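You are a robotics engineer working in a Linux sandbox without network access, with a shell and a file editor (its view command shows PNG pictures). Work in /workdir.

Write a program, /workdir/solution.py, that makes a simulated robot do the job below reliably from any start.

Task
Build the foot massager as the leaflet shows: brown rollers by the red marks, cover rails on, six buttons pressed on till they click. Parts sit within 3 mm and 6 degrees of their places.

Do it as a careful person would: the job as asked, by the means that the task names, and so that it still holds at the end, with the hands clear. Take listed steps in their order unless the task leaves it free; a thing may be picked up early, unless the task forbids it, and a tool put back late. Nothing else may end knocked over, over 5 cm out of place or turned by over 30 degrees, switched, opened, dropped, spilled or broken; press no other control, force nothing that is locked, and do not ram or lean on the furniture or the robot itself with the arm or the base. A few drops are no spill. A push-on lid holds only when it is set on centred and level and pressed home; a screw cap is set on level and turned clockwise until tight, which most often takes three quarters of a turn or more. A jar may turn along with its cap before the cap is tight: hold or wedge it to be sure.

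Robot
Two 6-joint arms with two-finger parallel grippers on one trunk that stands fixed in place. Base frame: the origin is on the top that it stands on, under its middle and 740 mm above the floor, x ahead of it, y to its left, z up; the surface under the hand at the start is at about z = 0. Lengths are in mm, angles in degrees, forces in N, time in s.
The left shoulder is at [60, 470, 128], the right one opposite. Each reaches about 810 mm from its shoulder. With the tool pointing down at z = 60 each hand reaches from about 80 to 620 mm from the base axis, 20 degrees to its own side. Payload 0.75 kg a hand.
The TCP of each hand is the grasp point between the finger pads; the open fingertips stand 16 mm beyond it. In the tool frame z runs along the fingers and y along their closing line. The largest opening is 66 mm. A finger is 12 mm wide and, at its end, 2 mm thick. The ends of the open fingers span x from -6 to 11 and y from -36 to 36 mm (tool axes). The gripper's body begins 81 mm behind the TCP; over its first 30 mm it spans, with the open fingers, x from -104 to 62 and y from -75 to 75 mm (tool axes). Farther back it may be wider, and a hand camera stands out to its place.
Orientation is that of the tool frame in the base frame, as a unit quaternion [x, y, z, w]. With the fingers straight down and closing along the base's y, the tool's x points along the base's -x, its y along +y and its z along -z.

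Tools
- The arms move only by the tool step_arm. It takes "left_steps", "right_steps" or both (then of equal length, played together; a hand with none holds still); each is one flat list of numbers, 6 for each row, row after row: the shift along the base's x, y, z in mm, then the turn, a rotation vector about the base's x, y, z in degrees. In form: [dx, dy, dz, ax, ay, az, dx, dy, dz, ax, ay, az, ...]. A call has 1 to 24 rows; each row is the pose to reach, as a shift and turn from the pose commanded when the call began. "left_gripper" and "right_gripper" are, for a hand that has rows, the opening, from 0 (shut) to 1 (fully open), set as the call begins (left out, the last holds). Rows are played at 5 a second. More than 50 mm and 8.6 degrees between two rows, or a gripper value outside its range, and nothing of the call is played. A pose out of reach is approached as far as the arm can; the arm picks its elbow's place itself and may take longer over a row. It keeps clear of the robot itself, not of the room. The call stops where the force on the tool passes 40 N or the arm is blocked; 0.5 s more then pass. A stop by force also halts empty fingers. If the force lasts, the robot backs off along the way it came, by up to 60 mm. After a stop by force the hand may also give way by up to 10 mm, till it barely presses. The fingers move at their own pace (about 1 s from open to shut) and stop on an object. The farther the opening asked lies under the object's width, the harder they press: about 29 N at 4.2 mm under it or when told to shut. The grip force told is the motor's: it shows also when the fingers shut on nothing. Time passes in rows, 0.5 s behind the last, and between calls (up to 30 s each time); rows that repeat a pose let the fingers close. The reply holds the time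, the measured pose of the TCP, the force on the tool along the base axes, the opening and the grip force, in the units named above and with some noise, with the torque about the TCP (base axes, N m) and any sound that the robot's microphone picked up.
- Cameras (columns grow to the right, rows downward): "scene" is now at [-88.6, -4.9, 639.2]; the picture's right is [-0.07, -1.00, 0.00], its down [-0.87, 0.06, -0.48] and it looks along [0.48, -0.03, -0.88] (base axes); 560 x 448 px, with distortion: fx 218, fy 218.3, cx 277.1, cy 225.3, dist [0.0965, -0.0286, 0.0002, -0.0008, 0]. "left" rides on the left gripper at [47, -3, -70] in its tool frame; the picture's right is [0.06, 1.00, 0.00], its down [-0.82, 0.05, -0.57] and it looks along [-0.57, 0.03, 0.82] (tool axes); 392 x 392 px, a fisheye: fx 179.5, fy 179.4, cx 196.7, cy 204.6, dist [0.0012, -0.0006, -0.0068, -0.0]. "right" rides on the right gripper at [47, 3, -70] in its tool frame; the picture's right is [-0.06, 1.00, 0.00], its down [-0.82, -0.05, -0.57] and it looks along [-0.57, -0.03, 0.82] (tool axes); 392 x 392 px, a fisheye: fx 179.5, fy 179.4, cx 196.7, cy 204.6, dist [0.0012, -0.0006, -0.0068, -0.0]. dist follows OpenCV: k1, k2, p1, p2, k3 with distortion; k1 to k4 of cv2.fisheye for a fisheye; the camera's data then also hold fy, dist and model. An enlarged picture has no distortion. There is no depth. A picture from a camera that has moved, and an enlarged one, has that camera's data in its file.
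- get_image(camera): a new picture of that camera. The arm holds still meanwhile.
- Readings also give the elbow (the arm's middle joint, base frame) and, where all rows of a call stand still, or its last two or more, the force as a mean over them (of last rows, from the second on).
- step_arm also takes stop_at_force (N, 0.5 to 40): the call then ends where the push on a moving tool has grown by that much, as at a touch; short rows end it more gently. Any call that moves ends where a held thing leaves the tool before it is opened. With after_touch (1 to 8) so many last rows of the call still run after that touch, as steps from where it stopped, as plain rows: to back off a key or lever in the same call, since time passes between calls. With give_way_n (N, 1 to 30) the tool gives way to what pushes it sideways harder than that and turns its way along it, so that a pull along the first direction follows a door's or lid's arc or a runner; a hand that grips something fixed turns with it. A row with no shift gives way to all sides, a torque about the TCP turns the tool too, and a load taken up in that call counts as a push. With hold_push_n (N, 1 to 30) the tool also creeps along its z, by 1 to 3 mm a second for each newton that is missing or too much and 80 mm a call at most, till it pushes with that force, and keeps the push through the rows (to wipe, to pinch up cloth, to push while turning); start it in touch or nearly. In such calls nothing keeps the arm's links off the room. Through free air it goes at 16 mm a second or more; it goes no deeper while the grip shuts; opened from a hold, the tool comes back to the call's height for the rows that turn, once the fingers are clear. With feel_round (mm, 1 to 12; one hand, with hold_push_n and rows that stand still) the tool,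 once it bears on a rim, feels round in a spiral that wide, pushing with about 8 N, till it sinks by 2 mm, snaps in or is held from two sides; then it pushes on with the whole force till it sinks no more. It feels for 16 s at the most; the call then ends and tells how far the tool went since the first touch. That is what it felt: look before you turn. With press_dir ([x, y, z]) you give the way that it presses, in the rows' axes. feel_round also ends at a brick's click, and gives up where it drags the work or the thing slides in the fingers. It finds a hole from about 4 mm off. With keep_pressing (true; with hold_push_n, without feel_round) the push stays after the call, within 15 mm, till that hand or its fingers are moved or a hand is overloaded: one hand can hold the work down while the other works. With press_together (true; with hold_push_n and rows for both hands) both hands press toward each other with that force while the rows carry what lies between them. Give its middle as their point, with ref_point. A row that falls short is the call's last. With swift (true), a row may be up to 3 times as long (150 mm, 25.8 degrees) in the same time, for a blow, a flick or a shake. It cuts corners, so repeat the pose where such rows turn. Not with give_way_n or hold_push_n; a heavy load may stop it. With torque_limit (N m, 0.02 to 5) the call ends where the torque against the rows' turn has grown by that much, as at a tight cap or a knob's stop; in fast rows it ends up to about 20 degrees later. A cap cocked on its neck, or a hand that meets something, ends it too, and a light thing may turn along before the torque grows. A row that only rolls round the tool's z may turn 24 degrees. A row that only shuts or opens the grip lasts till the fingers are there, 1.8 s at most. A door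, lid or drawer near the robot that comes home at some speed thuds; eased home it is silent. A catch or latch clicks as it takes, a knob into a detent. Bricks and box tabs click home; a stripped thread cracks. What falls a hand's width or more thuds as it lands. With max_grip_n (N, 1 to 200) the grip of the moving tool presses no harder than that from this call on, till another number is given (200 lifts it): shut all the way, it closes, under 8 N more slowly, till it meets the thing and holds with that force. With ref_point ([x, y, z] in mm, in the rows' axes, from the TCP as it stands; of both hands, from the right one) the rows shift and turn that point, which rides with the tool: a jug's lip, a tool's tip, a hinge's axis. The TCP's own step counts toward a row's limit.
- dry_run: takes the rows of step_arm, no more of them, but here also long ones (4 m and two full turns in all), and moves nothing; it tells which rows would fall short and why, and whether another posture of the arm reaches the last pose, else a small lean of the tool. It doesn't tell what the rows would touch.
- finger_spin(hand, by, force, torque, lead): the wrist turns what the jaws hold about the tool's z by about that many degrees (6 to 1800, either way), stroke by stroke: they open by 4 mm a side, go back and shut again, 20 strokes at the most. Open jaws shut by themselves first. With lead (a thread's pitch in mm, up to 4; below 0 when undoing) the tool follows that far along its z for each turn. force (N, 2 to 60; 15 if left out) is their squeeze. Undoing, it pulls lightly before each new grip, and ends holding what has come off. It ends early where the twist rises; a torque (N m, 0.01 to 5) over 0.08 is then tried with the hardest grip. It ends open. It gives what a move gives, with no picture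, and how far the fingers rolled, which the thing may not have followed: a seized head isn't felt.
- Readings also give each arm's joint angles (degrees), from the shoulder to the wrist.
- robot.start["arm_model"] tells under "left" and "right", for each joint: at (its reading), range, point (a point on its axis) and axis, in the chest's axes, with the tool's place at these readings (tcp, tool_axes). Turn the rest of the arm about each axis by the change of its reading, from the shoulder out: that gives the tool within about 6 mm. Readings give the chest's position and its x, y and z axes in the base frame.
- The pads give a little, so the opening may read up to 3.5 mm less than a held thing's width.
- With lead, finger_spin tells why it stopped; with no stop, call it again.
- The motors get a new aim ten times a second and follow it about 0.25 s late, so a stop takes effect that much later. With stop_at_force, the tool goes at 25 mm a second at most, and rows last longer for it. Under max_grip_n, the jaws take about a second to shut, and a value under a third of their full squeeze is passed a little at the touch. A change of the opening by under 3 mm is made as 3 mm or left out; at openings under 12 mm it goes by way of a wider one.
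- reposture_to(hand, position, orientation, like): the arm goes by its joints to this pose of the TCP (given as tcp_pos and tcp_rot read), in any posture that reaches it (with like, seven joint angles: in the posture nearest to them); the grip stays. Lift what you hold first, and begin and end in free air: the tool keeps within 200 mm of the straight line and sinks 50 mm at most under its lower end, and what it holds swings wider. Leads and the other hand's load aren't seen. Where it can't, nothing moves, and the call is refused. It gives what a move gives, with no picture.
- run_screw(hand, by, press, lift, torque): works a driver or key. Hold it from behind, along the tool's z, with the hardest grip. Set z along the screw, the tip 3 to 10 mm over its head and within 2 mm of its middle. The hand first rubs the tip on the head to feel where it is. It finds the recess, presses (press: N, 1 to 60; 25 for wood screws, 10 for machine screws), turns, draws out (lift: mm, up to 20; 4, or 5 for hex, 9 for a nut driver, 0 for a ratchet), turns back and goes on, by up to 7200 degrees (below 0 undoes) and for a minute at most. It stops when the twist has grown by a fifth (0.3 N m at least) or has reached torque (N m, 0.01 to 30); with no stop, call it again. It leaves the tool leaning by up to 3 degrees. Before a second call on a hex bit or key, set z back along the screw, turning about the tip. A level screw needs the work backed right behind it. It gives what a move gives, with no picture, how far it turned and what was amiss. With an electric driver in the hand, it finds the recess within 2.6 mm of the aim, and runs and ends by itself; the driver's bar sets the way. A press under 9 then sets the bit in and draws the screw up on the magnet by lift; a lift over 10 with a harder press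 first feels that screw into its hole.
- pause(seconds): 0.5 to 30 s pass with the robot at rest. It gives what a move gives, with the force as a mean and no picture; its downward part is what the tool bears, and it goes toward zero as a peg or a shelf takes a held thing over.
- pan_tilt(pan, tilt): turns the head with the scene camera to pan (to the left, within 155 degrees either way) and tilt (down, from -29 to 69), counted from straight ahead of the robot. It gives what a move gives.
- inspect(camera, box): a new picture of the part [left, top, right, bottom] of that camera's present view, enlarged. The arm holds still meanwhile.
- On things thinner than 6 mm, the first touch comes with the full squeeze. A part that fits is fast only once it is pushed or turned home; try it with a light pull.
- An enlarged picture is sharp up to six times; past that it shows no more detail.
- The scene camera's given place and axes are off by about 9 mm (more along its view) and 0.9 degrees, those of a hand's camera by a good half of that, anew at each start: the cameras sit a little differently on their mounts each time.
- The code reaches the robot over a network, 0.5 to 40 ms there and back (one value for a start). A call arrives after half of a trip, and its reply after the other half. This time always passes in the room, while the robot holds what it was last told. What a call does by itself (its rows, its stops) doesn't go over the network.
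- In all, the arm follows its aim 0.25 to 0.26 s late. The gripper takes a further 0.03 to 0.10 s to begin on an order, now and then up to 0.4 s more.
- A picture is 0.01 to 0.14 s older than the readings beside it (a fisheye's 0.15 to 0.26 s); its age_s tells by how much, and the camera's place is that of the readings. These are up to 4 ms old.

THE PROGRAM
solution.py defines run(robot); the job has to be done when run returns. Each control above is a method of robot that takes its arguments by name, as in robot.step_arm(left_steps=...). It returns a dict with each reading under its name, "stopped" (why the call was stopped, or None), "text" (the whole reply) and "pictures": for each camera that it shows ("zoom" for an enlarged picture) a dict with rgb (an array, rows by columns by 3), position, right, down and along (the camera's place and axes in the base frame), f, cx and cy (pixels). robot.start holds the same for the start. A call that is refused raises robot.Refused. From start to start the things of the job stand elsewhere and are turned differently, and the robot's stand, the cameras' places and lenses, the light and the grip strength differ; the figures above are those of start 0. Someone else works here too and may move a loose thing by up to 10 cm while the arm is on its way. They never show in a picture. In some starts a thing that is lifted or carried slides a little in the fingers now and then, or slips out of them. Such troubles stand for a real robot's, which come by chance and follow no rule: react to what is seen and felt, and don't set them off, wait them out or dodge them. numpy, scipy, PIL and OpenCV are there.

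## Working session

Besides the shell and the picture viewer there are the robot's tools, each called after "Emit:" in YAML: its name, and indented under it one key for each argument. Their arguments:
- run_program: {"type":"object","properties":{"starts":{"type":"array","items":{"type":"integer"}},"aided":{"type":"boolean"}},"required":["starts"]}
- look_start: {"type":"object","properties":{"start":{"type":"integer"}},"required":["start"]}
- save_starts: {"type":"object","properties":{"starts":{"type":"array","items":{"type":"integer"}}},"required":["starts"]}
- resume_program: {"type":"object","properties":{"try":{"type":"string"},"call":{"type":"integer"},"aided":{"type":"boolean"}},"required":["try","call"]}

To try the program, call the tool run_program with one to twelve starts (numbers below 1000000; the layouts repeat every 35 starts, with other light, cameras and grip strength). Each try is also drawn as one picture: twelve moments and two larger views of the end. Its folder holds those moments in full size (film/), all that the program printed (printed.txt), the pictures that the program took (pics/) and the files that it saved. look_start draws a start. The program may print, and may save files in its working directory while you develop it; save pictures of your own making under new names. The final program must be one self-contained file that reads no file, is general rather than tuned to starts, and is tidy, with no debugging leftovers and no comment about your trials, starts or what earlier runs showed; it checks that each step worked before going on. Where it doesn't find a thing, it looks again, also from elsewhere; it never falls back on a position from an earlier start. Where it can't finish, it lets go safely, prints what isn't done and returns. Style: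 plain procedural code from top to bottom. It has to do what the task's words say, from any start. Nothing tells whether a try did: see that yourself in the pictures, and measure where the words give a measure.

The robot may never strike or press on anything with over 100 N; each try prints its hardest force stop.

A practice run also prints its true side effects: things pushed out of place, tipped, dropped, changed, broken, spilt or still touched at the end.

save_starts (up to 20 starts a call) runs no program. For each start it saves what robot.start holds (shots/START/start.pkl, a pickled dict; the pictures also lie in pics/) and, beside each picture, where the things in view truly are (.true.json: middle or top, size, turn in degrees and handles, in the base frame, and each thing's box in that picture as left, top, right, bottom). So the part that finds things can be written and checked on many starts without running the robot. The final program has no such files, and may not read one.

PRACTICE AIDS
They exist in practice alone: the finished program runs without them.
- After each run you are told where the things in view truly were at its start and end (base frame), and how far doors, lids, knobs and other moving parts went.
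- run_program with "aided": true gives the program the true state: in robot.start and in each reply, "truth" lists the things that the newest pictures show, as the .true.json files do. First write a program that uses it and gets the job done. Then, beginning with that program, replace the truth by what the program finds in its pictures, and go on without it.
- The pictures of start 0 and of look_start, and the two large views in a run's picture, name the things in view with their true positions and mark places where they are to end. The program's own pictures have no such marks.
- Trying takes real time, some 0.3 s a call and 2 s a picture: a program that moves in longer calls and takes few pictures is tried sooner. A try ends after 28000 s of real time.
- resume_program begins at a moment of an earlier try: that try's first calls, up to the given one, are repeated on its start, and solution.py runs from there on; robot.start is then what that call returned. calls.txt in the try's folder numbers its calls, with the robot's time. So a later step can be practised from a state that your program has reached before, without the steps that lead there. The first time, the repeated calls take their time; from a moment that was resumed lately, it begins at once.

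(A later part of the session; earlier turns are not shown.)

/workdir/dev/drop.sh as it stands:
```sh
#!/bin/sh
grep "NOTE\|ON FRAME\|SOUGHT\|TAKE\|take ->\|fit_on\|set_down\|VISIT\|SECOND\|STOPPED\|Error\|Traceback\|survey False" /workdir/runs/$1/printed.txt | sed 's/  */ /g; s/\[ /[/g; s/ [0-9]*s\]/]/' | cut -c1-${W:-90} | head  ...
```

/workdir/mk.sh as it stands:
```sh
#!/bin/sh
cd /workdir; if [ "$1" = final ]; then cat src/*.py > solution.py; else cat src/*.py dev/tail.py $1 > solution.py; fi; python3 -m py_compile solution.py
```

Emit:
resume_program:
  try: "034_start153"
  call: 528

```text
start 153: the program ran to its end; ended at 1006 s after 55 calls; force stops 0; side effects: none; picture: runs/036_start153/film.png
truly, at the start (base frame, mm): roller frame middle [293.0, -7.0, 29.0], turned 179.0 degrees; smooth foot roller middle [392.0, 270.0, 23.0], turned -95.0 degrees; ribbed foot roller middle [232.0, 297.0, 23.0], turned -54.0 degrees; knobbed foot roller middle [458.0, 264.0, 23.0], turned -95.0 degrees; ribbed foot roller middle [325.0, 276.0, 23.0], turned -95.0 degrees; smooth foot roller middle [323.0, -200.0, 23.0], turned -90.0 degrees; ribbed foot roller middle [455.0, -200.0, 23.0], turned -90.0 degrees; knobbed foot roller middle [170.0, -252.0, 19.0], turned -15.0 degrees; ribbed foot roller middle [389.0, -200.0, 23.0], turned -90.0 degrees; cover rail middle [366.0, 353.0, 14.0], turned -95.0 degrees; cover rail middle [370.0, 404.0, 14.0], turned -95.0 degrees; cover rail middle [355.0, -281.0, 14.0], turned -90.0 degrees; wooden button middle [166.0, -338.0, 9.0], turned -147.0 degrees; wooden button middle [280.0, -333.0, 17.0], turned -90.0 degrees; wooden button middle [330.0, -333.0, 17.0], turned -90.0 degrees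; wooden button middle [380.0, -333.0, 17.0], turned -90.0 degrees
truly, at the end (base frame, mm): roller frame middle [292.0, -8.0, 29.0], turned 179.0 degrees; smooth foot roller middle [237.0, 62.0, 31.0], turned 179.0 degrees; ribbed foot roller middle [348.0, 13.0, 31.0], turned -1.0 degrees; knobbed foot roller middle [346.0, -32.0, 31.0], turned -1.0 degrees; ribbed foot roller middle [237.0, 17.0, 31.0], turned 179.0 degrees; smooth foot roller middle [349.0, 59.0, 31.0], turned -1.0 degrees; ribbed foot roller middle [346.0, -78.0, 31.0], turned 179.0 degrees; knobbed foot roller middle [236.0, -30.0, 31.0], turned 178.0 degrees; ribbed foot roller middle [234.0, -76.0, 31.0], turned -2.0 degrees; cover rail middle [365.0, 353.0, 14.0], turned -95.0 degrees; cover rail middle [370.0, 404.0, 14.0], turned -95.0 degrees; cover rail middle [355.0, -281.0, 14.0], turned -90.0 degrees; wooden button middle [166.0, -338.0, 9.0], turned -147.0 degrees; wooden button middle [280.0, -333.0, 17.0], turned -90.0 degrees; wooden button middle [330.0, -333.0, 17.0], turned -90.0 degrees; wooden button middle [380.0, -333.0, 17.0], turned -90.0 degrees
                                                                                                                                                                                                                                                                                                                                                                                                                                                                                                                                                                                                                                                                                                                                                                                                                                                                                                                                                                                                                                                                                                                                                                                                                                                                              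                                                                                                                                                                                                                                                                                                                                                                                                                                                                                                                                                                                                                                                                                                                                                                                                                                                                                                                                                                                                                                                                                                                                                                                                        
left: ['rail', 'rail', 'rail', 'button', 'button', 'button', 'button', 'button', 'button'] real 63 s, cpu 30
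```

```bash
cd /workdir && N=400 W=120 dev/drop.sh 036_start153
```

```text
[15] ON FRAME ribbed [('(328.4 -82.3 57.1|-14 102)', '1.19')]
[15] SOUGHT ribbed (328.4 -82.3 57.1|-14 102)
[15] TAKE ribbed (328.4 -82.3 57.1|-14 102)
[26] take -> ('right', 'direct', 'cost 0.5', 'tilt 9', 'open', 29.4)
[55] fit_on -> True
```

```bash
cd /workdir && cp -r src old/src_037 && ./mk.sh && python3 -c "import ast;ast.parse(open('solution.py').read())"
```

```text
(no output)
```

Emit:
run_program:
  starts: [171,163,141,143,146,149,150,151]

```text
start 171: the program ran to its end; ended at 1578 s after 1046 calls; force stops 0; side effects: none; picture: runs/037_start171/film.png
truly, at the start (base frame, mm): roller frame middle [296.0, 22.0, 29.0], turned -88.0 degrees; smooth foot roller middle [373.0, 272.0, 23.0], turned -92.0 degrees; ribbed foot roller middle [239.0, 246.0, 23.0], turned -94.0 degrees; knobbed foot roller middle [439.0, 269.0, 23.0], turned -92.0 degrees; ribbed foot roller middle [307.0, 275.0, 23.0], turned -92.0 degrees; smooth foot roller middle [323.0, -200.0, 23.0], turned -90.0 degrees; ribbed foot roller middle [455.0, -200.0, 23.0], turned -90.0 degrees; knobbed foot roller middle [102.0, -228.0, 16.0], turned -152.0 degrees; ribbed foot roller middle [389.0, -200.0, 23.0], turned -90.0 degrees; cover rail middle [342.0, 355.0, 14.0], turned -92.0 degrees; cover rail middle [344.0, 405.0, 14.0], turned -92.0 degrees; cover rail middle [355.0, -281.0, 14.0], turned -90.0 degrees; wooden button middle [145.0, -371.0, 9.0], turned 124.0 degrees; wooden button middle [177.0, -338.0, 9.0], turned 13.0 degrees; wooden button middle [351.0, -384.0, 9.0], turned 171.0 degrees; wooden button middle [393.0, -361.0, 12.0], turned 1.0 degrees
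truly, at the end (base frame, mm): roller frame middle [296.0, 22.0, 29.0], turned -88.0 degrees; smooth foot roller middle [226.0, 76.0, 31.0], turned -89.0 degrees; ribbed foot roller middle [363.0, 80.0, 31.0], turned -88.0 degrees; knobbed foot roller middle [317.0, 77.0, 31.0], turned 91.0 degrees; ribbed foot roller middle [272.0, 77.0, 31.0], turned -89.0 degrees; smooth foot roller middle [229.0, -36.0, 31.0], turned -88.0 degrees; ribbed foot roller middle [366.0, -32.0, 31.0], turned 92.0 degrees; knobbed foot roller middle [320.0, -33.0, 31.0], turned -89.0 degrees; ribbed foot roller middle [275.0, -34.0, 31.0], turned -89.0 degrees; cover rail middle [292.0, 133.0, 42.0], turned -88.0 degrees; cover rail middle [296.0, 22.0, 42.0], turned -88.0 degrees; cover rail middle [299.0, -89.0, 42.0], turned -88.0 degrees; wooden button middle [392.0, -87.0, 57.0], turned 31.0 degrees; wooden button middle [389.0, 24.0, 57.0], turned 179.0 degrees; wooden button middle [386.0, 135.0, 57.0], turned 25.0 degrees; wooden button middle [200.0, 130.0, 57.0], turned 162.0 degrees
ECOND LOOK ribbed sits
[1045 1573s] review 17
The massager is built.
                                                                                                                                                                                                                                                                                                                                                                                                                                                                                                                                                                                                                                                                                                                                                                                                                                                                                                                                                                                                                                                                                                                                                                                                                                                                                   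                                                                                                                                                                                                                                                                                                                                                                                                                                                                                                                                                                                                                                                                                                                                                                                                                                                                                                                                                                                                                                                                                                                                                                                                             
left: [] real 1068 s, cpu 207

start 163: the program ran to its end; ended at 1848 s after 1182 calls; force stops 0; side effects: none; picture: runs/037_start163/film.png
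truly, at the start (base frame, mm): roller frame middle [366.0, 42.0, 29.0], turned -6.0 degrees; smooth foot roller middle [378.0, 274.0, 23.0], turned -79.0 degrees; ribbed foot roller middle [249.0, 248.0, 23.0], turned -79.0 degrees; knobbed foot roller middle [443.0, 287.0, 23.0], turned -79.0 degrees; ribbed foot roller middle [314.0, 261.0, 23.0], turned -79.0 degrees; smooth foot roller middle [323.0, -200.0, 23.0], turned -90.0 degrees; ribbed foot roller middle [497.0, -204.0, 24.0], turned 88.0 degrees; knobbed foot roller middle [219.0, -187.0, 24.0], turned -4.0 degrees; ribbed foot roller middle [389.0, -200.0, 23.0], turned -90.0 degrees; cover rail middle [329.0, 347.0, 14.0], turned -79.0 degrees; cover rail middle [319.0, 397.0, 14.0], turned -79.0 degrees; cover rail middle [355.0, -281.0, 14.0], turned -90.0 degrees; wooden button middle [159.0, -378.0, 9.0], turned 3.0 degrees; wooden button middle [280.0, -333.0, 17.0], turned -90.0 degrees; wooden button middle [331.0, -388.0, 9.0], turned -40.0 degrees; wooden button middle [380.0, -333.0, 17.0], turned -90.0 degrees
truly, at the end (base frame, mm): roller frame middle [366.0, 43.0, 29.0], turned -6.0 degrees; smooth foot roller middle [413.0, -31.0, 31.0], turned 174.0 degrees; ribbed foot roller middle [419.0, 14.0, 31.0], turned 174.0 degrees; knobbed foot roller middle [314.0, 72.0, 31.0], turned 174.0 degrees; ribbed foot roller middle [309.0, 27.0, 31.0], turned -6.0 degrees; smooth foot roller middle [304.0, -19.0, 31.0], turned -6.0 degrees; ribbed foot roller middle [430.0, 105.0, 31.0], turned 174.0 degrees; knobbed foot roller middle [423.0, 60.0, 31.0], turned 174.0 degrees; ribbed foot roller middle [319.0, 117.0, 31.0], turned 174.0 degrees; cover rail middle [256.0, 55.0, 42.0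], turned 174.0 degrees; cover rail middle [366.0, 43.0, 42.0], turned 174.0 degrees; cover rail middle [477.0, 31.0, 42.0], turned -6.0 degrees; wooden button middle [266.0, 148.0, 57.0], turned -175.0 degrees; wooden button middle [356.0, -49.0, 57.0], turned 67.0 degrees; wooden button middle [487.0, 123.0, 57.0], turned -113.0 degrees; wooden button middle [246.0, -37.0, 57.0], turned 68.0 degrees
  0.    0.  ] agr 1.19
[1182 1840s] review 17
The massager is built.
                                                                                                                                                                                                                                                                                                                                                                                                                                                                                                                                                                                                                                                                                                                                                                                                                                                                                                                                                                                                                                                                                                                                                                                                                                                                                                                                                                                                                                                                                                                                                                                                                                                                                                                                                                                                                                                                                                                                                                                                      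                                                                                                                                                                                                                                                                                                                                                                                                                                                                                          
left: [] real 1201 s, cpu 222

start 141: the program ran to its end; ended at 1468 s after 1005 calls; force stops 0; side effects: none; picture: runs/037_start141/film.png
truly, at the start (base frame, mm): roller frame middle [225.0, 30.0, 29.0], turned -99.0 degrees; smooth foot roller middle [389.0, 260.0, 23.0], turned -90.0 degrees; ribbed foot roller middle [216.0, 248.0, 23.0], turned 74.0 degrees; knobbed foot roller middle [455.0, 260.0, 23.0], turned -90.0 degrees; ribbed foot roller middle [323.0, 260.0, 23.0], turned -90.0 degrees; smooth foot roller middle [323.0, -200.0, 23.0], turned -90.0 degrees; ribbed foot roller middle [455.0, -200.0, 23.0], turned -90.0 degrees; knobbed foot roller middle [112.0, -179.0, 16.0], turned 42.0 degrees; ribbed foot roller middle [389.0, -200.0, 23.0], turned -90.0 degrees; cover rail middle [355.0, 341.0, 14.0], turned -90.0 degrees; cover rail middle [355.0, 392.0, 14.0], turned -90.0 degrees; cover rail middle [355.0, -281.0, 14.0], turned -90.0 degrees; wooden button middle [219.0, -321.0, 17.0], turned -67.0 degrees; wooden button middle [280.0, -361.0, 12.0], turned -19.0 degrees; wooden button middle [330.0, -333.0, 17.0], turned -90.0 degrees; wooden button middle [380.0, -333.0, 17.0], turned -90.0 degrees
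truly, at the end (base frame, mm): roller frame middle [225.0, 31.0, 29.0], turned -99.0 degrees; smooth foot roller middle [166.0, 96.0, 31.0], turned -99.0 degrees; ribbed foot roller middle [301.0, 76.0, 31.0], turned 81.0 degrees; knobbed foot roller middle [255.0, 82.0, 31.0], turned 81.0 degrees; ribbed foot roller middle [211.0, 89.0, 31.0], turned -99.0 degrees; smooth foot roller middle [148.0, -13.0, 31.0], turned 81.0 degrees; ribbed foot roller middle [284.0, -35.0, 31.0], turned 81.0 degrees; knobbed foot roller middle [240.0, -27.0, 31.0], turned 81.0 degrees; ribbed foot roller middle [194.0, -21.0, 31.0], turned -99.0 degrees; cover rail middle [241.0, 141.0, 42.0], turned -99.0 degrees; cover rail middle [225.0, 31.0, 42.0], turned -99.0 degrees; cover rail middle [209.0, -79.0, 42.0], turned 82.0 degrees; wooden button middle [133.0, 45.0, 57.0], turned -160.0 degrees; wooden button middle [149.0, 154.0, 57.0], turned -11.0 degrees; wooden button middle [116.0, -65.0, 57.0], turned -60.0 degrees; wooden button middle [317.0, 17.0, 57.0], turned 177.0 degrees
ECOND LOOK ribbed sits
[1004 1462s] review 17
The massager is built.
                                                                                                                                                                                                                                                                                                                                                                                                                                                                                                                                                                                                                                                                                                                                                                                                                                                                                                                                                                                                                                                                                                                                                                                                                                                                                     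                                                                                                                                                                                                                                                                                                                                                                                                                                                                                                                                                                                                                                                                                                                                                                                                                                                                                                                                                                                                                                                                                                                                                                                                           
left: [] real 1043 s, cpu 215

start 143: the program ran to its end; ended at 1292 s after 874 calls; force stops 0; side effects: none; picture: runs/037_start143/film.png
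truly, at the start (base frame, mm): roller frame middle [308.0, 8.0, 29.0], turned -90.0 degrees; smooth foot roller middle [363.0, 259.0, 23.0], turned -94.0 degrees; ribbed foot roller middle [231.0, 269.0, 23.0], turned -94.0 degrees; knobbed foot roller middle [429.0, 254.0, 23.0], turned -94.0 degrees; ribbed foot roller middle [297.0, 264.0, 23.0], turned -94.0 degrees; smooth foot roller middle [323.0, -200.0, 23.0], turned -90.0 degrees; ribbed foot roller middle [455.0, -200.0, 23.0], turned -90.0 degrees; knobbed foot roller middle [182.0, -185.0, 20.0], turned -4.0 degrees; ribbed foot roller middle [389.0, -200.0, 23.0], turned -90.0 degrees; cover rail middle [335.0, 342.0, 14.0], turned -94.0 degrees; cover rail middle [339.0, 393.0, 14.0], turned -94.0 degrees; cover rail middle [355.0, -281.0, 14.0], turned -90.0 degrees; wooden button middle [171.0, -370.0, 9.0], turned -9.0 degrees; wooden button middle [280.0, -333.0, 17.0], turned -90.0 degrees; wooden button middle [319.0, -334.0, 17.0], turned 163.0 degrees; wooden button middle [380.0, -333.0, 17.0], turned -90.0 degrees
truly, at the end (base frame, mm): roller frame middle [308.0, 8.0, 29.0], turned -90.0 degrees; smooth foot roller middle [240.0, 64.0, 31.0], turned -90.0 degrees; ribbed foot roller middle [378.0, 63.0, 31.0], turned -90.0 degrees; knobbed foot roller middle [331.0, 64.0, 31.0], turned 90.0 degrees; ribbed foot roller middle [286.0, 63.0, 31.0], turned -91.0 degrees; smooth foot roller middle [239.0, -46.0, 31.0], turned -90.0 degrees; ribbed foot roller middle [376.0, -48.0, 31.0], turned 90.0 degrees; knobbed foot roller middle [331.0, -47.0, 31.0], turned 89.0 degrees; ribbed foot roller middle [285.0, -48.0, 31.0], turned -90.0 degrees; cover rail middle [309.0, 120.0, 42.0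], turned -91.0 degrees; cover rail middle [308.0, 8.0, 42.0], turned -91.0 degrees; cover rail middle [307.0, -103.0, 42.0], turned -90.0 degrees; wooden button middle [402.0, 119.0, 57.0], turned 149.0 degrees; wooden button middle [215.0, -102.0, 57.0], turned 2.0 degrees; wooden button middle [401.0, -103.0, 57.0], turned -62.0 degrees; wooden button middle [215.0, 9.0, 57.0], turned 69.0 degrees
 SECOND LOOK ribbed sits
[873 1287s] review 17
The massager is built.
                                                                                                                                                                                                                                                                                                                                                                                                                                                                                                                                                                                                                                                                                                                                                                                                                                                                                                                                                                                                                                                                                                                                                                                                                                                                                                                                                                                                                                                                                                                                                                                                                                                                                                                                                                                                                                                                                                                                                                                                      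                                                                                                                                                                                                                                                                                                                                                                                                                                                                                          
left: [] real 947 s, cpu 179

start 146: the program ran to its end; ended at 1346 s after 910 calls; force stops 0; side effects: none; picture: runs/037_start146/film.png
truly, at the start (base frame, mm): roller frame middle [222.0, 36.0, 29.0], turned 5.0 degrees; smooth foot roller middle [362.0, 261.0, 23.0], turned -104.0 degrees; ribbed foot roller middle [234.0, 292.0, 23.0], turned -104.0 degrees; knobbed foot roller middle [426.0, 245.0, 23.0], turned -104.0 degrees; ribbed foot roller middle [298.0, 276.0, 23.0], turned -104.0 degrees; smooth foot roller middle [333.0, -209.0, 23.0], turned -93.0 degrees; ribbed foot roller middle [465.0, -217.0, 23.0], turned -94.0 degrees; knobbed foot roller middle [135.0, -249.0, 16.0], turned 111.0 degrees; ribbed foot roller middle [400.0, -201.0, 23.0], turned -95.0 degrees; cover rail middle [348.0, 347.0, 14.0], turned -104.0 degrees; cover rail middle [360.0, 397.0, 14.0], turned -104.0 degrees; cover rail middle [362.0, -292.0, 14.0], turned -94.0 degrees; wooden button middle [181.0, -370.0, 9.0], turned -112.0 degrees; wooden button middle [235.0, -327.0, 17.0], turned -83.0 degrees; wooden button middle [334.0, -342.0, 17.0], turned -94.0 degrees; wooden button middle [386.0, -357.0, 17.0], turned -125.0 degrees
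truly, at the end (base frame, mm): roller frame middle [223.0, 36.0, 29.0], turned 5.0 degrees; smooth foot roller middle [285.0, -27.0, 31.0], turned -175.0 degrees; ribbed foot roller middle [280.0, 19.0, 31.0], turned 5.0 degrees; knobbed foot roller middle [164.0, 54.0, 31.0], turned 5.0 degrees; ribbed foot roller middle [169.0, 9.0, 31.0], turned 5.0 degrees; smooth foot roller middle [174.0, -38.0, 31.0], turned 5.0 degrees; ribbed foot roller middle [272.0, 110.0, 31.0], turned -175.0 degrees; knobbed foot roller middle [276.0, 64.0, 31.0], turned -175.0 degrees; ribbed foot roller middle [161.0, 100.0, 31.0], turned -175.0 degrees; cover rail middle [112.0, 26.0, 42.0], turned -175.0 degrees; cover rail middle [222.0, 36.0, 42.0], turned -175.0 degrees; cover rail middle [333.0, 46.0, 42.0], turned 5.0 degrees; wooden button middle [214.0, 129.0, 57.0], turned 132.0 degrees; wooden button middle [342.0, -46.0, 57.0], turned 165.0 degrees; wooden button middle [121.0, -66.0, 57.0], turned -78.0 degrees; wooden button middle [231.0, -56.0, 57.0], turned -152.0 degrees
    0.    0.  ] agr 1.29
[910 1336s] review 17
The massager is built.
                                                                                                                                                                                                                                                                                                                                                                                                                                                                                                                                                                                                                                                                                                                                                                                                                                                                                                                                                                                                                                                                                                                                                                                                                                                                                     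                                                                                                                                                                                                                                                                                                                                                                                                                                                                                                                                                                                                                                                                                                                                                                                                                                                                                                                                                                                                                                                                                                                                                                                                           
left: [] real 936 s, cpu 166

start 149: the program ran to its end; ended at 1523 s after 1002 calls; force stops 0; side effects: none; picture: runs/037_start149/film.png
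truly, at the start (base frame, mm): roller frame middle [353.0, 35.0, 29.0], turned 0.0 degrees; smooth foot roller middle [393.0, 260.0, 23.0], turned -89.0 degrees; ribbed foot roller middle [261.0, 258.0, 23.0], turned -89.0 degrees; knobbed foot roller middle [459.0, 261.0, 23.0], turned -89.0 degrees; ribbed foot roller middle [327.0, 259.0, 23.0], turned -89.0 degrees; smooth foot roller middle [323.0, -200.0, 23.0], turned -90.0 degrees; ribbed foot roller middle [491.0, -148.0, 23.0], turned 118.0 degrees; knobbed foot roller middle [152.0, -160.0, 16.0], turned -66.0 degrees; ribbed foot roller middle [389.0, -200.0, 23.0], turned -90.0 degrees; cover rail middle [358.0, 341.0, 14.0], turned -89.0 degrees; cover rail middle [357.0, 392.0, 14.0], turned -89.0 degrees; cover rail middle [355.0, -281.0, 14.0], turned -90.0 degrees; wooden button middle [173.0, -354.0, 9.0], turned 33.0 degrees; wooden button middle [259.0, -333.0, 17.0], turned -140.0 degrees; wooden button middle [330.0, -333.0, 17.0], turned -90.0 degrees; wooden button middle [380.0, -333.0, 17.0], turned -90.0 degrees
truly, at the end (base frame, mm): roller frame middle [286.0, 52.0, 29.0], turned 3.0 degrees; smooth foot roller middle [343.0, -14.0, 31.0], turned -177.0 degrees; ribbed foot roller middle [341.0, 32.0, 31.0], turned -178.0 degrees; knobbed foot roller middle [230.0, 72.0, 31.0], turned -177.0 degrees; ribbed foot roller middle [231.0, 27.0, 31.0], turned 3.0 degrees; smooth foot roller middle [233.0, -20.0, 31.0], turned 3.0 degrees; ribbed foot roller middle [339.0, 124.0, 31.0], turned 3.0 degrees; knobbed foot roller middle [340.0, 77.0, 31.0], turned 3.0 degrees; ribbed foot roller middle [227.0, 118.0, 31.0], turned 3.0 degrees; cover rail middle [174.0, 47.0, 42.0],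 turned -177.0 degrees; cover rail middle [285.0, 52.0, 42.0], turned -177.0 degrees; cover rail middle [396.0, 57.0, 42.0], turned 3.0 degrees; wooden button middle [281.0, 145.0, 57.0], turned -106.0 degrees; wooden button middle [290.0, -41.0, 57.0], turned 7.0 degrees; wooden button middle [179.0, -46.0, 57.0], turned 3.0 degrees; wooden button middle [401.0, -36.0, 57.0], turned 57.0 degrees
  0.   -0.  ] agr 1.29
[1002 1515s] review 17
The massager is built.
                                                                                                                                                                                                                                                                                                                                                                                                                                                                                                                                                                                                                                                                                                                                                                                                                                                                                                                                                                                                                                                                                                                                                                                                                                                                                                                                                                                                                                                                                                                                                                                                                                                                                                                                                                                                                                                                                                                                                                                                           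                                                                                                                                                                                                                                                                                                                                                                                                                                                                                     
left: [] real 1046 s, cpu 197

start 150: the program ran to its end; ended at 1420 s after 967 calls; force stops 0; side effects: none; picture: runs/037_start150/film.png
truly, at the start (base frame, mm): roller frame middle [251.0, 28.0, 29.0], turned 8.0 degrees; smooth foot roller middle [396.0, 260.0, 23.0], turned -88.0 degrees; ribbed foot roller middle [264.0, 255.0, 23.0], turned -88.0 degrees; knobbed foot roller middle [462.0, 263.0, 23.0], turned -88.0 degrees; ribbed foot roller middle [330.0, 258.0, 23.0], turned -88.0 degrees; smooth foot roller middle [323.0, -200.0, 23.0], turned -90.0 degrees; ribbed foot roller middle [502.0, -116.0, 18.0], turned -71.0 degrees; knobbed foot roller middle [102.0, -230.0, 16.0], turned 110.0 degrees; ribbed foot roller middle [389.0, -200.0, 23.0], turned -90.0 degrees; cover rail middle [359.0, 340.0, 14.0], turned -88.0 degrees; cover rail middle [357.0, 391.0, 14.0], turned -88.0 degrees; cover rail middle [355.0, -281.0, 14.0], turned -90.0 degrees; wooden button middle [180.0, -321.0, 9.0], turned -50.0 degrees; wooden button middle [237.0, -341.0, 17.0], turned 108.0 degrees; wooden button middle [330.0, -333.0, 17.0], turned -90.0 degrees; wooden button middle [380.0, -333.0, 17.0], turned -90.0 degrees
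truly, at the end (base frame, mm): roller frame middle [251.0, 29.0, 29.0], turned 8.0 degrees; smooth foot roller middle [315.0, -32.0, 31.0], turned -172.0 degrees; ribbed foot roller middle [185.0, 90.0, 31.0], turned -172.0 degrees; knobbed foot roller middle [192.0, 44.0, 31.0], turned -172.0 degrees; ribbed foot roller middle [309.0, 14.0, 31.0], turned 8.0 degrees; smooth foot roller middle [206.0, -48.0, 31.0], turned 8.0 degrees; ribbed foot roller middle [297.0, 104.0, 31.0], turned 8.0 degrees; knobbed foot roller middle [303.0, 60.0, 31.0], turned -172.0 degrees; ribbed foot roller middle [199.0, -2.0, 31.0], turned 8.0 degrees; cover rail middle [140.0, 14.0, 42.0], turned -172.0 degrees; cover rail middle [251.0, 28.0, 42.0], turned -172.0 degrees; cover rail middle [361.0, 43.0, 42.0], turned 8.0 degrees; wooden button middle [128.0, 106.0, 57.0], turned -164.0 degrees; wooden button middle [373.0, -48.0, 57.0], turned -18.0 degrees; wooden button middle [154.0, -79.0, 57.0], turned -86.0 degrees; wooden button middle [263.0, -64.0, 57.0], turned 32.0 degrees
    0.   -0.  ] agr 1.30
[967 1412s] review 17
The massager is built.
                                                                                                                                                                                                                                                                                                                                                                                                                                                                                                                                                                                                                                                                                                                                                                                                                                                                                                                                                                                                                                                                                                                                                                                                                                                                                      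                                                                                                                                                                                                                                                                                                                                                                                                                                                                                                                                                                                                                                                                                                                                                                                                                                                                                                                                                                                                                                                                                                                                                                                                          
left: [] real 991 s, cpu 181

start 151: the program ran to its end; ended at 1335 s after 941 calls; force stops 0; side effects: none; picture: runs/037_start151/film.png
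truly, at the start (base frame, mm): roller frame middle [222.0, -1.0, 29.0], turned -90.0 degrees; smooth foot roller middle [359.0, 233.0, 23.0], turned -93.0 degrees; ribbed foot roller middle [227.0, 239.0, 23.0], turned -93.0 degrees; knobbed foot roller middle [425.0, 230.0, 23.0], turned -93.0 degrees; ribbed foot roller middle [293.0, 236.0, 23.0], turned -93.0 degrees; smooth foot roller middle [338.0, -206.0, 23.0], turned -89.0 degrees; ribbed foot roller middle [470.0, -204.0, 23.0], turned -89.0 degrees; knobbed foot roller middle [118.0, -186.0, 16.0], turned 21.0 degrees; ribbed foot roller middle [404.0, -205.0, 23.0], turned -89.0 degrees; cover rail middle [329.0, 316.0, 14.0], turned -93.0 degrees; cover rail middle [290.0, 384.0, 14.0], turned 97.0 degrees; cover rail middle [372.0, -286.0, 14.0], turned -89.0 degrees; wooden button middle [145.0, -349.0, 9.0], turned 113.0 degrees; wooden button middle [253.0, -351.0, 17.0], turned -94.0 degrees; wooden button middle [335.0, -337.0, 17.0], turned -23.0 degrees; wooden button middle [386.0, -351.0, 17.0], turned 7.0 degrees
truly, at the end (base frame, mm): roller frame middle [222.0, 0.0, 29.0], turned -90.0 degrees; smooth foot roller middle [153.0, 55.0, 31.0], turned -90.0 degrees; ribbed foot roller middle [291.0, 55.0, 31.0], turned -90.0 degrees; knobbed foot roller middle [245.0, 55.0, 31.0], turned -89.0 degrees; ribbed foot roller middle [199.0, 55.0, 31.0], turned -90.0 degrees; smooth foot roller middle [154.0, -57.0, 31.0], turned -90.0 degrees; ribbed foot roller middle [291.0, -55.0, 31.0], turned 91.0 degrees; knobbed foot roller middle [245.0, -55.0, 31.0], turned 90.0 degrees; ribbed foot roller middle [200.0, -55.0, 31.0], turned -90.0 degrees; cover rail middle [221.0, 111.0, 42.0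], turned 91.0 degrees; cover rail middle [221.0, -1.0, 42.0], turned 91.0 degrees; cover rail middle [223.0, -112.0, 42.0], turned -90.0 degrees; wooden button middle [314.0, 112.0, 57.0], turned -40.0 degrees; wooden button middle [130.0, -112.0, 57.0], turned -28.0 degrees; wooden button middle [315.0, 1.0, 57.0], turned 157.0 degrees; wooden button middle [316.0, -110.0, 57.0], turned 107.0 degrees
]  SECOND LOOK rail sits
[941 1333s] review 17
The massager is built.
                                                                                                                                                                                                                                                                                                                                                                                                                                                                                                                                                                                                                                                                                                                                                                                                                                                                                                                                                                                                                                                                                                                                                                                                                                                                                                                                                                                                                                                                                                                                                                                                                                                                                                                                                                                                                                                                                                                                                                                                    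                                                                                                                                                                                                                                                                                                                                                                                                                                                                                            
left: [] real 950 s, cpu 172
```

```bash
cd /workdir; cat dev/sum.sh dev/bad.sh; ls runs/037_start171 | grep -v jpg; for r in runs/037_*; do echo $r clicks $(grep -c "SOUND.*click" $r/printed.txt) thuds $(grep -c "SOUND.*thud" $r/printed.txt); done; N=30 W=100 dev/bad.sh $(ls runs | grep ^037_)
```

```text
#!/bin/sh
# compact view of a run's log
grep -v "f[0-9]*_\(frame\|button\|rail\|smooth\|ribbed\|green\) (\|held True\|sits True\|^ *$\|SOUND \['heard: snap" runs/$1/printed.txt | sed 's/  */ /g; s/\[ /[/g' | cut -c1-${2:-120}
#!/bin/sh
# only the unusual lines of runs
for r in "$@"; do echo "== $r"; grep "STOPPED\|EMPTY\|-> None\|-> False\|held False\|sits False\|entered False\|NOT FOUND\|survey False\|press False\|Traceback\|Error\|thud\|calibrate False\|NOTE\|PUSH\|SECOND\|SOUGHT\|VISIT\|review" /workdir/runs/$r/printed.txt | sed 's/  */ /g; s/\[ /[/g' | cut -c1-${W:-100} | head -${N:-200}; done
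calls.txt
checks.pkl
film
film.png
lags.pkl
log.pkl
pics
printed.txt
solution.py
runs/037_start141 clicks 0 thuds 0
runs/037_start143 clicks 0 thuds 0
runs/037_start146 clicks 0 thuds 0
runs/037_start149 clicks 0 thuds 0
runs/037_start150 clicks 0 thuds 0
runs/037_start151 clicks 0 thuds 0
runs/037_start163 clicks 0 thuds 0
runs/037_start171 clicks 0 thuds 0
== 037_start141
[13 25s] f005_frame NOT FOUND
[104 192s] STOPPED stopped in row 9 (right hand): the held thing left the tool; the commanded pose i
[104 192s] EMPTY HAND (316.6 -196.8 56.8|-90 90)
[104 192s] held False (2.6 0.0 3.7|180 90) open 0.0
[105 193s] EMPTY HAND (316.6 -196.8 56.8|-90 90)
[107 198s] take -> None
[419 642s] review 8
[466 693s] entered False [-0.11 -1.63 12.52 1.4 4.14 -4.96]
[655 916s] VISIT [294.9 78.59 31.35] left
[659 916s] SECOND LOOK ribbed sits
[661 924s] VISIT [279.27 -31.33 29.7 ] right
[665 924s] SECOND LOOK ribbed sits
[665 924s] review 11
[799 1124s] attain -> False [-2.1 0.02 -6.72 -0.67 0.27 0.32] [4.69 7.63 -0.36]
[994 1454s] VISIT [295.12 78.8 31.42] left
[998 1454s] SECOND LOOK ribbed sits
[1000 1462s] VISIT [278.96 -30.91 30.45] right
[1004 1462s] SECOND LOOK ribbed sits
[1004 1462s] review 17
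== 037_start143
[38 88s] f015_frame NOT FOUND
[339 527s] STOPPED stopped in row 10 (right hand): the held thing left the tool; the commanded pose 
[339 527s] EMPTY HAND (455.3 -207.6 57.6|90 90)
[339 527s] held False (3.9 0.0 4.7|180 90) open 0.0
[340 528s] EMPTY HAND (455.4 -207.6 57.7|90 90)
[342 533s] take -> None
[400 613s] review 8
[577 819s] VISIT [285.67 60.12 31.49] left
[581 819s] SECOND LOOK ribbed sits
[581 819s] review 11
[677 973s] attain -> False [-1.67 -1.89 -6.62 -0.5 0.8 -0.22] [1.7 2.16 -2.26]
[855 1260s] attain -> False [-2.86 -1.48 -9.44 -1.2 0.6 0.22] [3.82 5.24 -2.05]
[869 1287s] VISIT [285.86 60.47 31.7 ] left
[873 1287s] SECOND LOOK ribbed sits
[873 1287s] review 17
== 037_start146
[425 675s] review 8
[616 888s] review 11
[846 1248s] attain -> False [-0.57 -0.73 -6.69 -0.59 0.04 0.14] [2.16 7.3 -1.7 ]
[898 1326s] attain -> False [-1.54 -0.14 -8.74 -0.81 0.09 -0.11] [5.73 11.71 -0.9 ]
[910 1336s] review 17
== 037_start149
[47 92s] calibrate False [array([0., 0., 0., 0., 0., 0.]), array([0., 0., 0., 0., 0., 0.])]
[483 774s] review 8
[660 966s] f174_frame NOT FOUND
[660 966s] f175_frame NOT FOUND
[661 966s] review 11
[800 1195s] attain -> False [-0.03 -1.88 -6.55 -0.54 0.66 -0.22] [0.63 1.09 -2.98]
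[860 1289s] attain -> False [-2.3 -2.19 -8.48 -0.85 0.03 0.36] [0.19 0.43 -2.15]
[910 1365s] attain -> False [-2.13 -1.22 -7.92 -1.12 0.08 0.66] [1.44 3.2 -1.9 ]
[915 1375s] attain -> False [-2.29 -0.7 -5.65 -0.44 0.81 0.4 ] [0.41 0.19 -3.16]
[1002 1515s] review 17
== 037_start150
[36 85s] f014_frame NOT FOUND
[261 429s] take -> None
[433 696s] review 8
[538 811s] entered False [1.16 -2.07 21.24 0.43 -0.19 0.07]
[624 904s] entered False [0.26 1.38 20.87 0.05 -0.67 -0.2 ]
[667 947s] f169_frame NOT FOUND
[668 947s] review 11
[905 1314s] attain -> False [0.77 -0.83 -5.91 -0.39 0.37 0. ] [1.25 5.88 -1.89]
[911 1329s] attain -> False [-3.15 -1.26 -5.73 -0.34 0.94 -0.15] [1. 0.14 -2.65]
[967 1412s] review 17
== 037_start151
[167 263s] entered False [0.21 -0.2 8.21 8.66 0.07 -0.06]
[416 604s] review 8
[597 819s] VISIT [286.22 56.3 31.19] left
[601 819s] SECOND LOOK ribbed sits
[603 828s] VISIT [287.2 -54.7 30.78] right
[607 828s] SECOND LOOK ribbed sits
[607 828s] review 11
[704 983s] attain -> False [-1.39 -1.47 -6.77 -0.86 0.45 -0.09] [0.63 1.94 -2.97]
[903 1292s] VISIT [151.27 -56.49 32.28] right
[907 1292s] SECOND LOOK smooth sits
[909 1302s] VISIT [287.21 55.61 29.86] left
[913 1302s] SECOND LOOK ribbed sits
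[915 1310s] VISIT [287.94 -54.31 31.2 ] right
[919 1310s] SECOND LOOK ribbed sits
[920 1314s] VISIT [220.76 -111.32 39.92] right
[931 1329s] VISIT [220.42 -111.23 42.85] right
[941 1333s] SECOND LOOK rail sits
[941 1333s] review 17
== 037_start163
[36 81s] f014_frame NOT FOUND
[465 750s] review 8
[624 930s] entered False [0.74 0.94 20.64 0.01 -0.85 -0.22]
[665 973s] f183_frame NOT FOUND
[666 973s] review 11
[939 1425s] attain -> False [0.96 -1.73 -7.81 -0.48 0.57 -0.44] [1.57 7.2 -1.52]
[1182 1840s] review 17
== 037_start171
[397 587s] review 8
[585 797s] VISIT [224.99 76.73 30.09] left
[589 797s] SECOND LOOK smooth sits
[589 797s] review 11
[887 1310s] attain -> False [0.06 1.52 -6.22 0.5 0.54 0.3 ] [2.08 -3.09 -1.88]
[1025 1549s] attain -> False [-1.41 0. -5.82 -0.71 0.35 0.24] [3.98 3.17 -1.86]
[1036 1569s] VISIT [226.32 -34.45 30.49] right
[1040 1569s] SECOND LOOK smooth sits
[1041 1573s] VISIT [363.53 -32.96 30.35] right
[1045 1573s] SECOND LOOK ribbed sits
[1045 1573s] review 17
```

```bash
cd /workdir && for r in runs/037_*; do echo $r snaps $(grep -c "SOUND.*snap" $r/printed.txt) other $(grep "SOUND" $r/printed.txt | grep -vc snap); done; grep -B4 -A3 "attain -> False" runs/037_start146/printed.txt runs/037_start149/printed.txt -h | sed 's/  */ /g' | cut -c1-130 | head -60; cat src/40_arm.py
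```

```text
runs/037_start141 snaps 6 other 0
runs/037_start143 snaps 6 other 0
runs/037_start146 snaps 6 other 0
runs/037_start149 snaps 6 other 0
runs/037_start150 snaps 6 other 0
runs/037_start151 snaps 6 other 0
runs/037_start163 snaps 6 other 0
runs/037_start171 snaps 6 other 0
[825 1217s] settle True [ 0.17 0.42 0.07 0.02 -0.52 -0.12]
[837 1233s] lower [ 0.02 0.79 0.91 -0.34 -0.82 -1.32] [-1.13 -5.56 9.13] tool [ 0.77 -0.18]
[838 1236s] SOUND ['heard: snap']
[841 1240s] press True [-0.54 1.78 -1.91] [-2.67 -9.81 6.16]
[846 1248s] attain -> False [-0.57 -0.73 -6.69 -0.59 0.04 0.14] [ 2.16 7.3 -1.7 ]
[846 1248s] fit_on -> True
[846 1248s] TAKE button (496.6 -356.9 17.0|0 0)
[854 1264s] f214_button (496.2 -354.4 18.0|38 0) moved [-0.4 2.54 0.97 -0. 0. 0. ] agr 1.32
--
[878 1296s] settle True [-0.13 0.36 -1.43 -0.18 -0.6 -0.36]
[889 1311s] lower [-0.14 0.72 1.08 -0.39 -0.34 -1.34] [-2.13 -5.81 7.03] tool [0.71 0.19]
[890 1314s] SOUND ['heard: snap']
[893 1318s] press True [-0.16 1.66 -0.63] [-4.09 -8.85 5.3 ]
[898 1326s] attain -> False [-1.54 -0.14 -8.74 -0.81 0.09 -0.11] [ 5.73 11.71 -0.9 ]
[898 1326s] fit_on -> True
[909 1336s] f224_frame (225.7 37.7 -2.1|5 90) moved [19.18 0.19 -2.07 -0.06 -0.1 0.94] agr 0.77 sh 0.92
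[909 1336s] f225_frame (225.7 37.7 -2.1|5 90) moved [ 3.2 0.19 -2.1 -0.04 -0.1 0.94] agr 0.77 sh 0.92
--
[783 1170s] settle True [0.21 0.1 1.89 0.71 0.65 0.13]
[792 1182s] lower [0.4 0.1 1.33 0.52 0.68 2.21] [-1.09 -0.8 9.93] tool [0.41 0.01]
[793 1184s] SOUND ['heard: snap']
[795 1187s] press True [ 0.33 0.02 -0.23] [-1.84 -2.14 7.94]
[800 1195s] attain -> False [-0.03 -1.88 -6.55 -0.54 0.66 -0.22] [ 0.63 1.09 -2.98]
[800 1195s] fit_on -> True
[800 1195s] TAKE button (431.7 -334.5 17.0|0 0)
[812 1220s] f218_button (434.5 -332.7 15.6|-116 0) moved [ 2.79 1.72 -1.45 0. -0. -0. ] agr 1.38
--
[842 1262s] settle False [ 1.02 -0.12 -0.7 -0.17 -0.28 -1.03]
[852 1275s] lower [ 0.03 0.59 1.7 -0.02 -0.76 -1.76] [-0.15 -2.82 8.08] tool [ 0.56 -0.2 ]
[853 1278s] SOUND ['heard: snap']
[855 1280s] press True [-0.73 1.35 -0.8 ] [-1.72 -9.79 7.9 ]
[860 1289s] attain -> False [-2.3 -2.19 -8.48 -0.85 0.03 0.36] [ 0.19 0.43 -2.15]
[860 1289s] fit_on -> True
[860 1289s] TAKE button (172.9 -353.9 9.0|0 0)
[867 1302s] f228_button (177.0 -353.8 10.3|-119 0) moved [ 4.14 0.15 1.29 0. -0. -0. ] agr 1.23
--
[893 1339s] settle True [ 0.08 0.23 0.97 -0.09 -0.35 -0.35]
[901 1349s] lower [ 0.18 0.38 1.45 -0.5 -0.53 -1.64] [ 0.84 -0.22 8.76] tool [ 0.37 -0.19]
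[902 1352s] SOUND ['heard: snap']
[905 1356s] press True [ 0.01 2.94 -2.84] [-1.63 -3.1 5.27]
[910 1365s] attain -> False [-2.13 -1.22 -7.92 -1.12 0.08 0.66] [ 1.44 3.2 -1.9 ]
[910 1365s] fit_on -> True
[910 1365s] TAKE button (478.8 -364.1 9.0|0 0)
[915 1375s] attain -> False [-2.29 -0.7 -5.65 -0.44 0.81 0.4 ] [ 0.41 0.19 -3.16]
[919 1379s] f238_button (480.7 -360.9 9.5|-84 0) moved [ 1.83 3.12 0.46 0. 0. -0. ] agr 1.18
[919 1379s] f239_button (480.5 -361.8 9.4|-90 32) moved [ 1.72 2.26 0.39 25.07 25.07 -87.44] agr 1.22
[923 1394s] f240_button (479.3 -360.8 8.7|-90 32) moved [-1.27 1.02 -0.68 0. -0. -0. ] agr 1.23
# ---------------------------------------------------------------- the arms

def forward(arm, q):
    """The tool's pose, the wrist and the elbow at the joint angles q."""
    upper = about("z", q[..., 0]) @ about("y", q[..., 1])
    elbow, fore = arm["shoulder"] + upper @ UPPER_ARM, upper @ about("y", q[..., 2])
    wrist = elbow + FOREARM * fore[..., 2]
    R = fore @ about("z", q[..., 3]) @ about("y", q[..., 4]) @ about("z", q[..., 5])
    return pose(R, wrist + WRIST_TO_TOOL * R[..., 2]), wrist, elbow


def inverse(arm, T):
    """The joint angles for the tool's pose T. Out of reach, the arm is stretched straight towards it."""
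    d = T[..., :3, 3] - WRIST_TO_TOOL * T[..., :3, 2] - arm["shoulder"]
    upper, kink = norm(UPPER_ARM), np.degrees(np.arctan2(UPPER_ARM[0], UPPER_ARM[2]))
    bend = np.arccos(np.clip(((d * d).sum(-1) - upper ** 2 - FOREARM ** 2) / (2 * upper * FOREARM), -1, 1))
    lean = angle_between(d, UP) - np.degrees(np.arctan2(FOREARM * np.sin(bend), upper + FOREARM * np.cos(bend)))
    fore = about("z", heading(d)) @ about("y", lean + np.degrees(bend))
    M = np.swapaxes(fore, -1, -2) @ T[..., :3, :3]
    return np.stack([heading(d), lean - kink, np.degrees(bend) + kink, heading(M[..., 2]),
                     angle_between(M[..., 2], UP), heading(M[..., 2, :] * [-1, 1, 1])], -1)


def slack(arm, q):
    """The command that bears the arm's weight at the joint angles q, and the play of the joints to either side."""
    stretch = norm((forward(arm, q)[0][:3, 3] - arm["shoulder"])[:2]) / 1000
    return q + SAG + SAG_PER_METRE * stretch, PLAY + PLAY_PER_METRE * stretch


def read_tool(reply, hand):
    return pose(Rotation.from_quat(reply[hand + "_tcp_rot"]).as_matrix(), reply[hand + "_tcp_pos"])


def make_arm(start, hand):
    side, tool, picture = 1 if hand == "left" else -1, read_tool(start, hand), start["pictures"][hand]
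    arm = {"hand": hand, "side": side, "shoulder": np.multiply(SHOULDER, [1, side, 1]), "offsets": np.zeros(6),
           "lens": picture, "mount": inv(tool) @ told_camera(picture), "opening": start[hand + "_opening"],
           "held": None, "way": np.zeros(6), "force": np.zeros(3), "parked": False, "clicked": False, "failed": []}
    arm["q"] = inverse(arm, tool)
    arm["command"] = slack(arm, arm["q"])[0]
    return arm


def tool_pose(arm, q=None):
    """Where the tool truly is at the joint readings q."""
    return forward(arm, (arm["q"] if q is None else q) + arm["offsets"])[0]


def readings_for(arm, tool):
    return inverse(arm, tool) - arm["offsets"]


def fingers(arm, tool=None):
    return {"kind": "fingers", "pose": tool_pose(arm) if tool is None else tool, "opening": arm["opening"]}


def held_part(arm, tool=None):
    """The part in the hand, with its pose in the room."""
    return dict(arm["held"], pose=(tool_pose(arm) if tool is None else tool) @ arm["held"]["pose"])


def strain(arm, tools):
    """How ill these poses of the tool suit the arm; infinite where it can't take them."""
    q = readings_for(arm, tools)
    room = np.minimum(q - LOWEST, HIGHEST - q).min(-1)
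    room = np.where(tools[..., 1, 3] * arm["side"] > -240, room, -1)
    return np.where(room > 0, 2 * np.exp(-abs(room) / 10) + (q[..., 3] / 70) ** 2, np.inf)


def send(robot, arm, commands, **options):
    """Leads the arm through these commands, which are given as joint angles. Gives the last reply."""
    hand, poses = arm["hand"], forward(arm, np.vstack([arm["command"], commands]))[0]
    for i in range(0, len(commands), 24):
        rows = gap(poses[i + 1:i + 25], poses[i])
        reply = robot.step_arm(**{hand + "_steps": rows.ravel().tolist()}, **options)
        arm.update(q=inverse(arm, read_tool(reply, hand)), command=commands[i + len(rows) - 1], parked=False,
                   opening=reply[hand + "_opening"], clicked=arm["clicked"] or "snap" in str(reply.get("heard")),
                   force=np.array(reply.get(hand + "_mean force", reply[hand + "_wrist_force"])))
        if reply["stopped"] or "hold_push_n" in options:
            arm["command"] = slack(arm, arm["q"])[0]
            break
    return reply


def arc(start, end, count, lift=0):
    """Joint angles that ease from start to end, with the upper arm lifted by so much on the way."""
    t = np.linspace(0, 1, count + 1)
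    q = start + np.outer(0.3 * t + 0.35 * (1 - np.cos(np.pi * t)), end - start)
    q[:, 1] -= lift * 4 * t * (1 - t)
    return q


def glide(robot, arm, command, pace=8, lift=0, rest=2, **options):
    """Eases the command to these joint angles, by pace mm a row at the most, and lets the arm come to rest."""
    for count in itertools.count(2):
        commands = arc(arm["command"], command, count, lift)
        poses = forward(arm, commands)[0]
        steps = gap(poses[1:], poses[:-1])
        if norm(steps[:, :3], axis=1).max() < pace and norm(steps[:, 3:], axis=1).max() < 7.5:
            return send(robot, arm, np.vstack([commands[1:]] + [command] * rest), **options)


def reach(robot, arm, tool, pace=12, lift=0, **options):
    """Moves the tool to this pose, with the play of the joints allowed for. Tells whether it went unhindered."""
    q = readings_for(arm, tool)
    arm["way"] = np.where(abs(q - arm["q"]) > 0.15, np.sign(q - arm["q"]), arm["way"])
    if lift:
        arm["way"][1] = 1
    borne, play = slack(arm, q)
    return not glide(robot, arm, borne + 0.7 * play * arm["way"], pace, lift, **options)["stopped"]


def attain(robot, arm, tool, pace=12, lift=0, **options):
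    """As reach, for a pose in free air. Tells whether the tool is there.

    A free arm lags by no more than its play. A wider gap is an error in the tally of commands, and is put right."""
    for attempt in range(3):
        if not reach(robot, arm, tool, pace, 0 if attempt else lift, **options) or norm(arm["force"]) > 20:
            return False
        borne, play = slack(arm, arm["q"])
        arm["command"] = np.clip(arm["command"], borne - 1.2 * play - 0.1, borne + 1.2 * play + 0.1)
        if norm(gap(tool, tool_pose(arm))) < 6:
            return True
    return False


def nudge(robot, arm, anchor, goal, weights):
    """One small correction that brings the anchor, a pose fixed to the tool, nearer to the goal."""
    here = tool_pose(arm) @ anchor
    J = (gap(tool_pose(arm, arm["q"] + 0.01 * np.eye(6)) @ anchor, here) * weights / 0.01).T
    step = np.linalg.solve(J.T @ J + np.diag([0.8, 4, 2, 0.5, 0.5, 0.3]) ** 2, J.T @ (gap(goal, here) * weights))
    turns_back = (np.sign(step) != arm["way"]) & (abs(step) > 0.05)
    arm["way"] = np.where(turns_back, np.sign(step), arm["way"])
    return glide(robot, arm, arm["command"] + 0.8 * step + turns_back * arm["way"] * slack(arm, arm["q"])[1], 3)


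def settle(robot, arm, anchor, goal, weights, tries=8):
    """Corrects the arm till the anchor's weighted error is under 1. Tells whether that came about."""
    for attempt in range(tries + 1):
        if norm(gap(goal, tool_pose(arm) @ anchor) * weights) < 1:
            return True
        if attempt == tries or norm(arm["force"]) > 14:
            break
        if nudge(robot, arm, anchor, goal, np.divide(weights, weights[0]))["stopped"]:
            break
    return False


def relax(robot, arm):
    """Takes the push off the arm."""
    borne, play = slack(arm, arm["q"])
    glide(robot, arm, borne + np.clip(arm["command"] - borne, -play, play) / 2, 6, rest=1)


def bear_down(robot, arm, push, rows, **options):
    """Pushes straight down with so many newtons, and then eases off."""
    send(robot, arm, np.tile(arm["command"], (rows, 1)), hold_push_n=push, press_dir=[0, 0, -1], **options)
    lowest = tool_pose(arm)
    for _ in range(8):
        if arm["force"][2] < 8 or tool_pose(arm)[2, 3] > lowest[2, 3] + 1.5:
            break
        glide(robot, arm, slack(arm, readings_for(arm, raised(tool_pose(arm), 3)))[0], 6)
        arm["command"] = slack(arm, arm["q"])[0]


def set_fingers(robot, arm, opening):
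    send(robot, arm, np.tile(arm["command"], (5, 1)), **{arm["hand"] + "_gripper": min(opening / 66, 1.0)})
```

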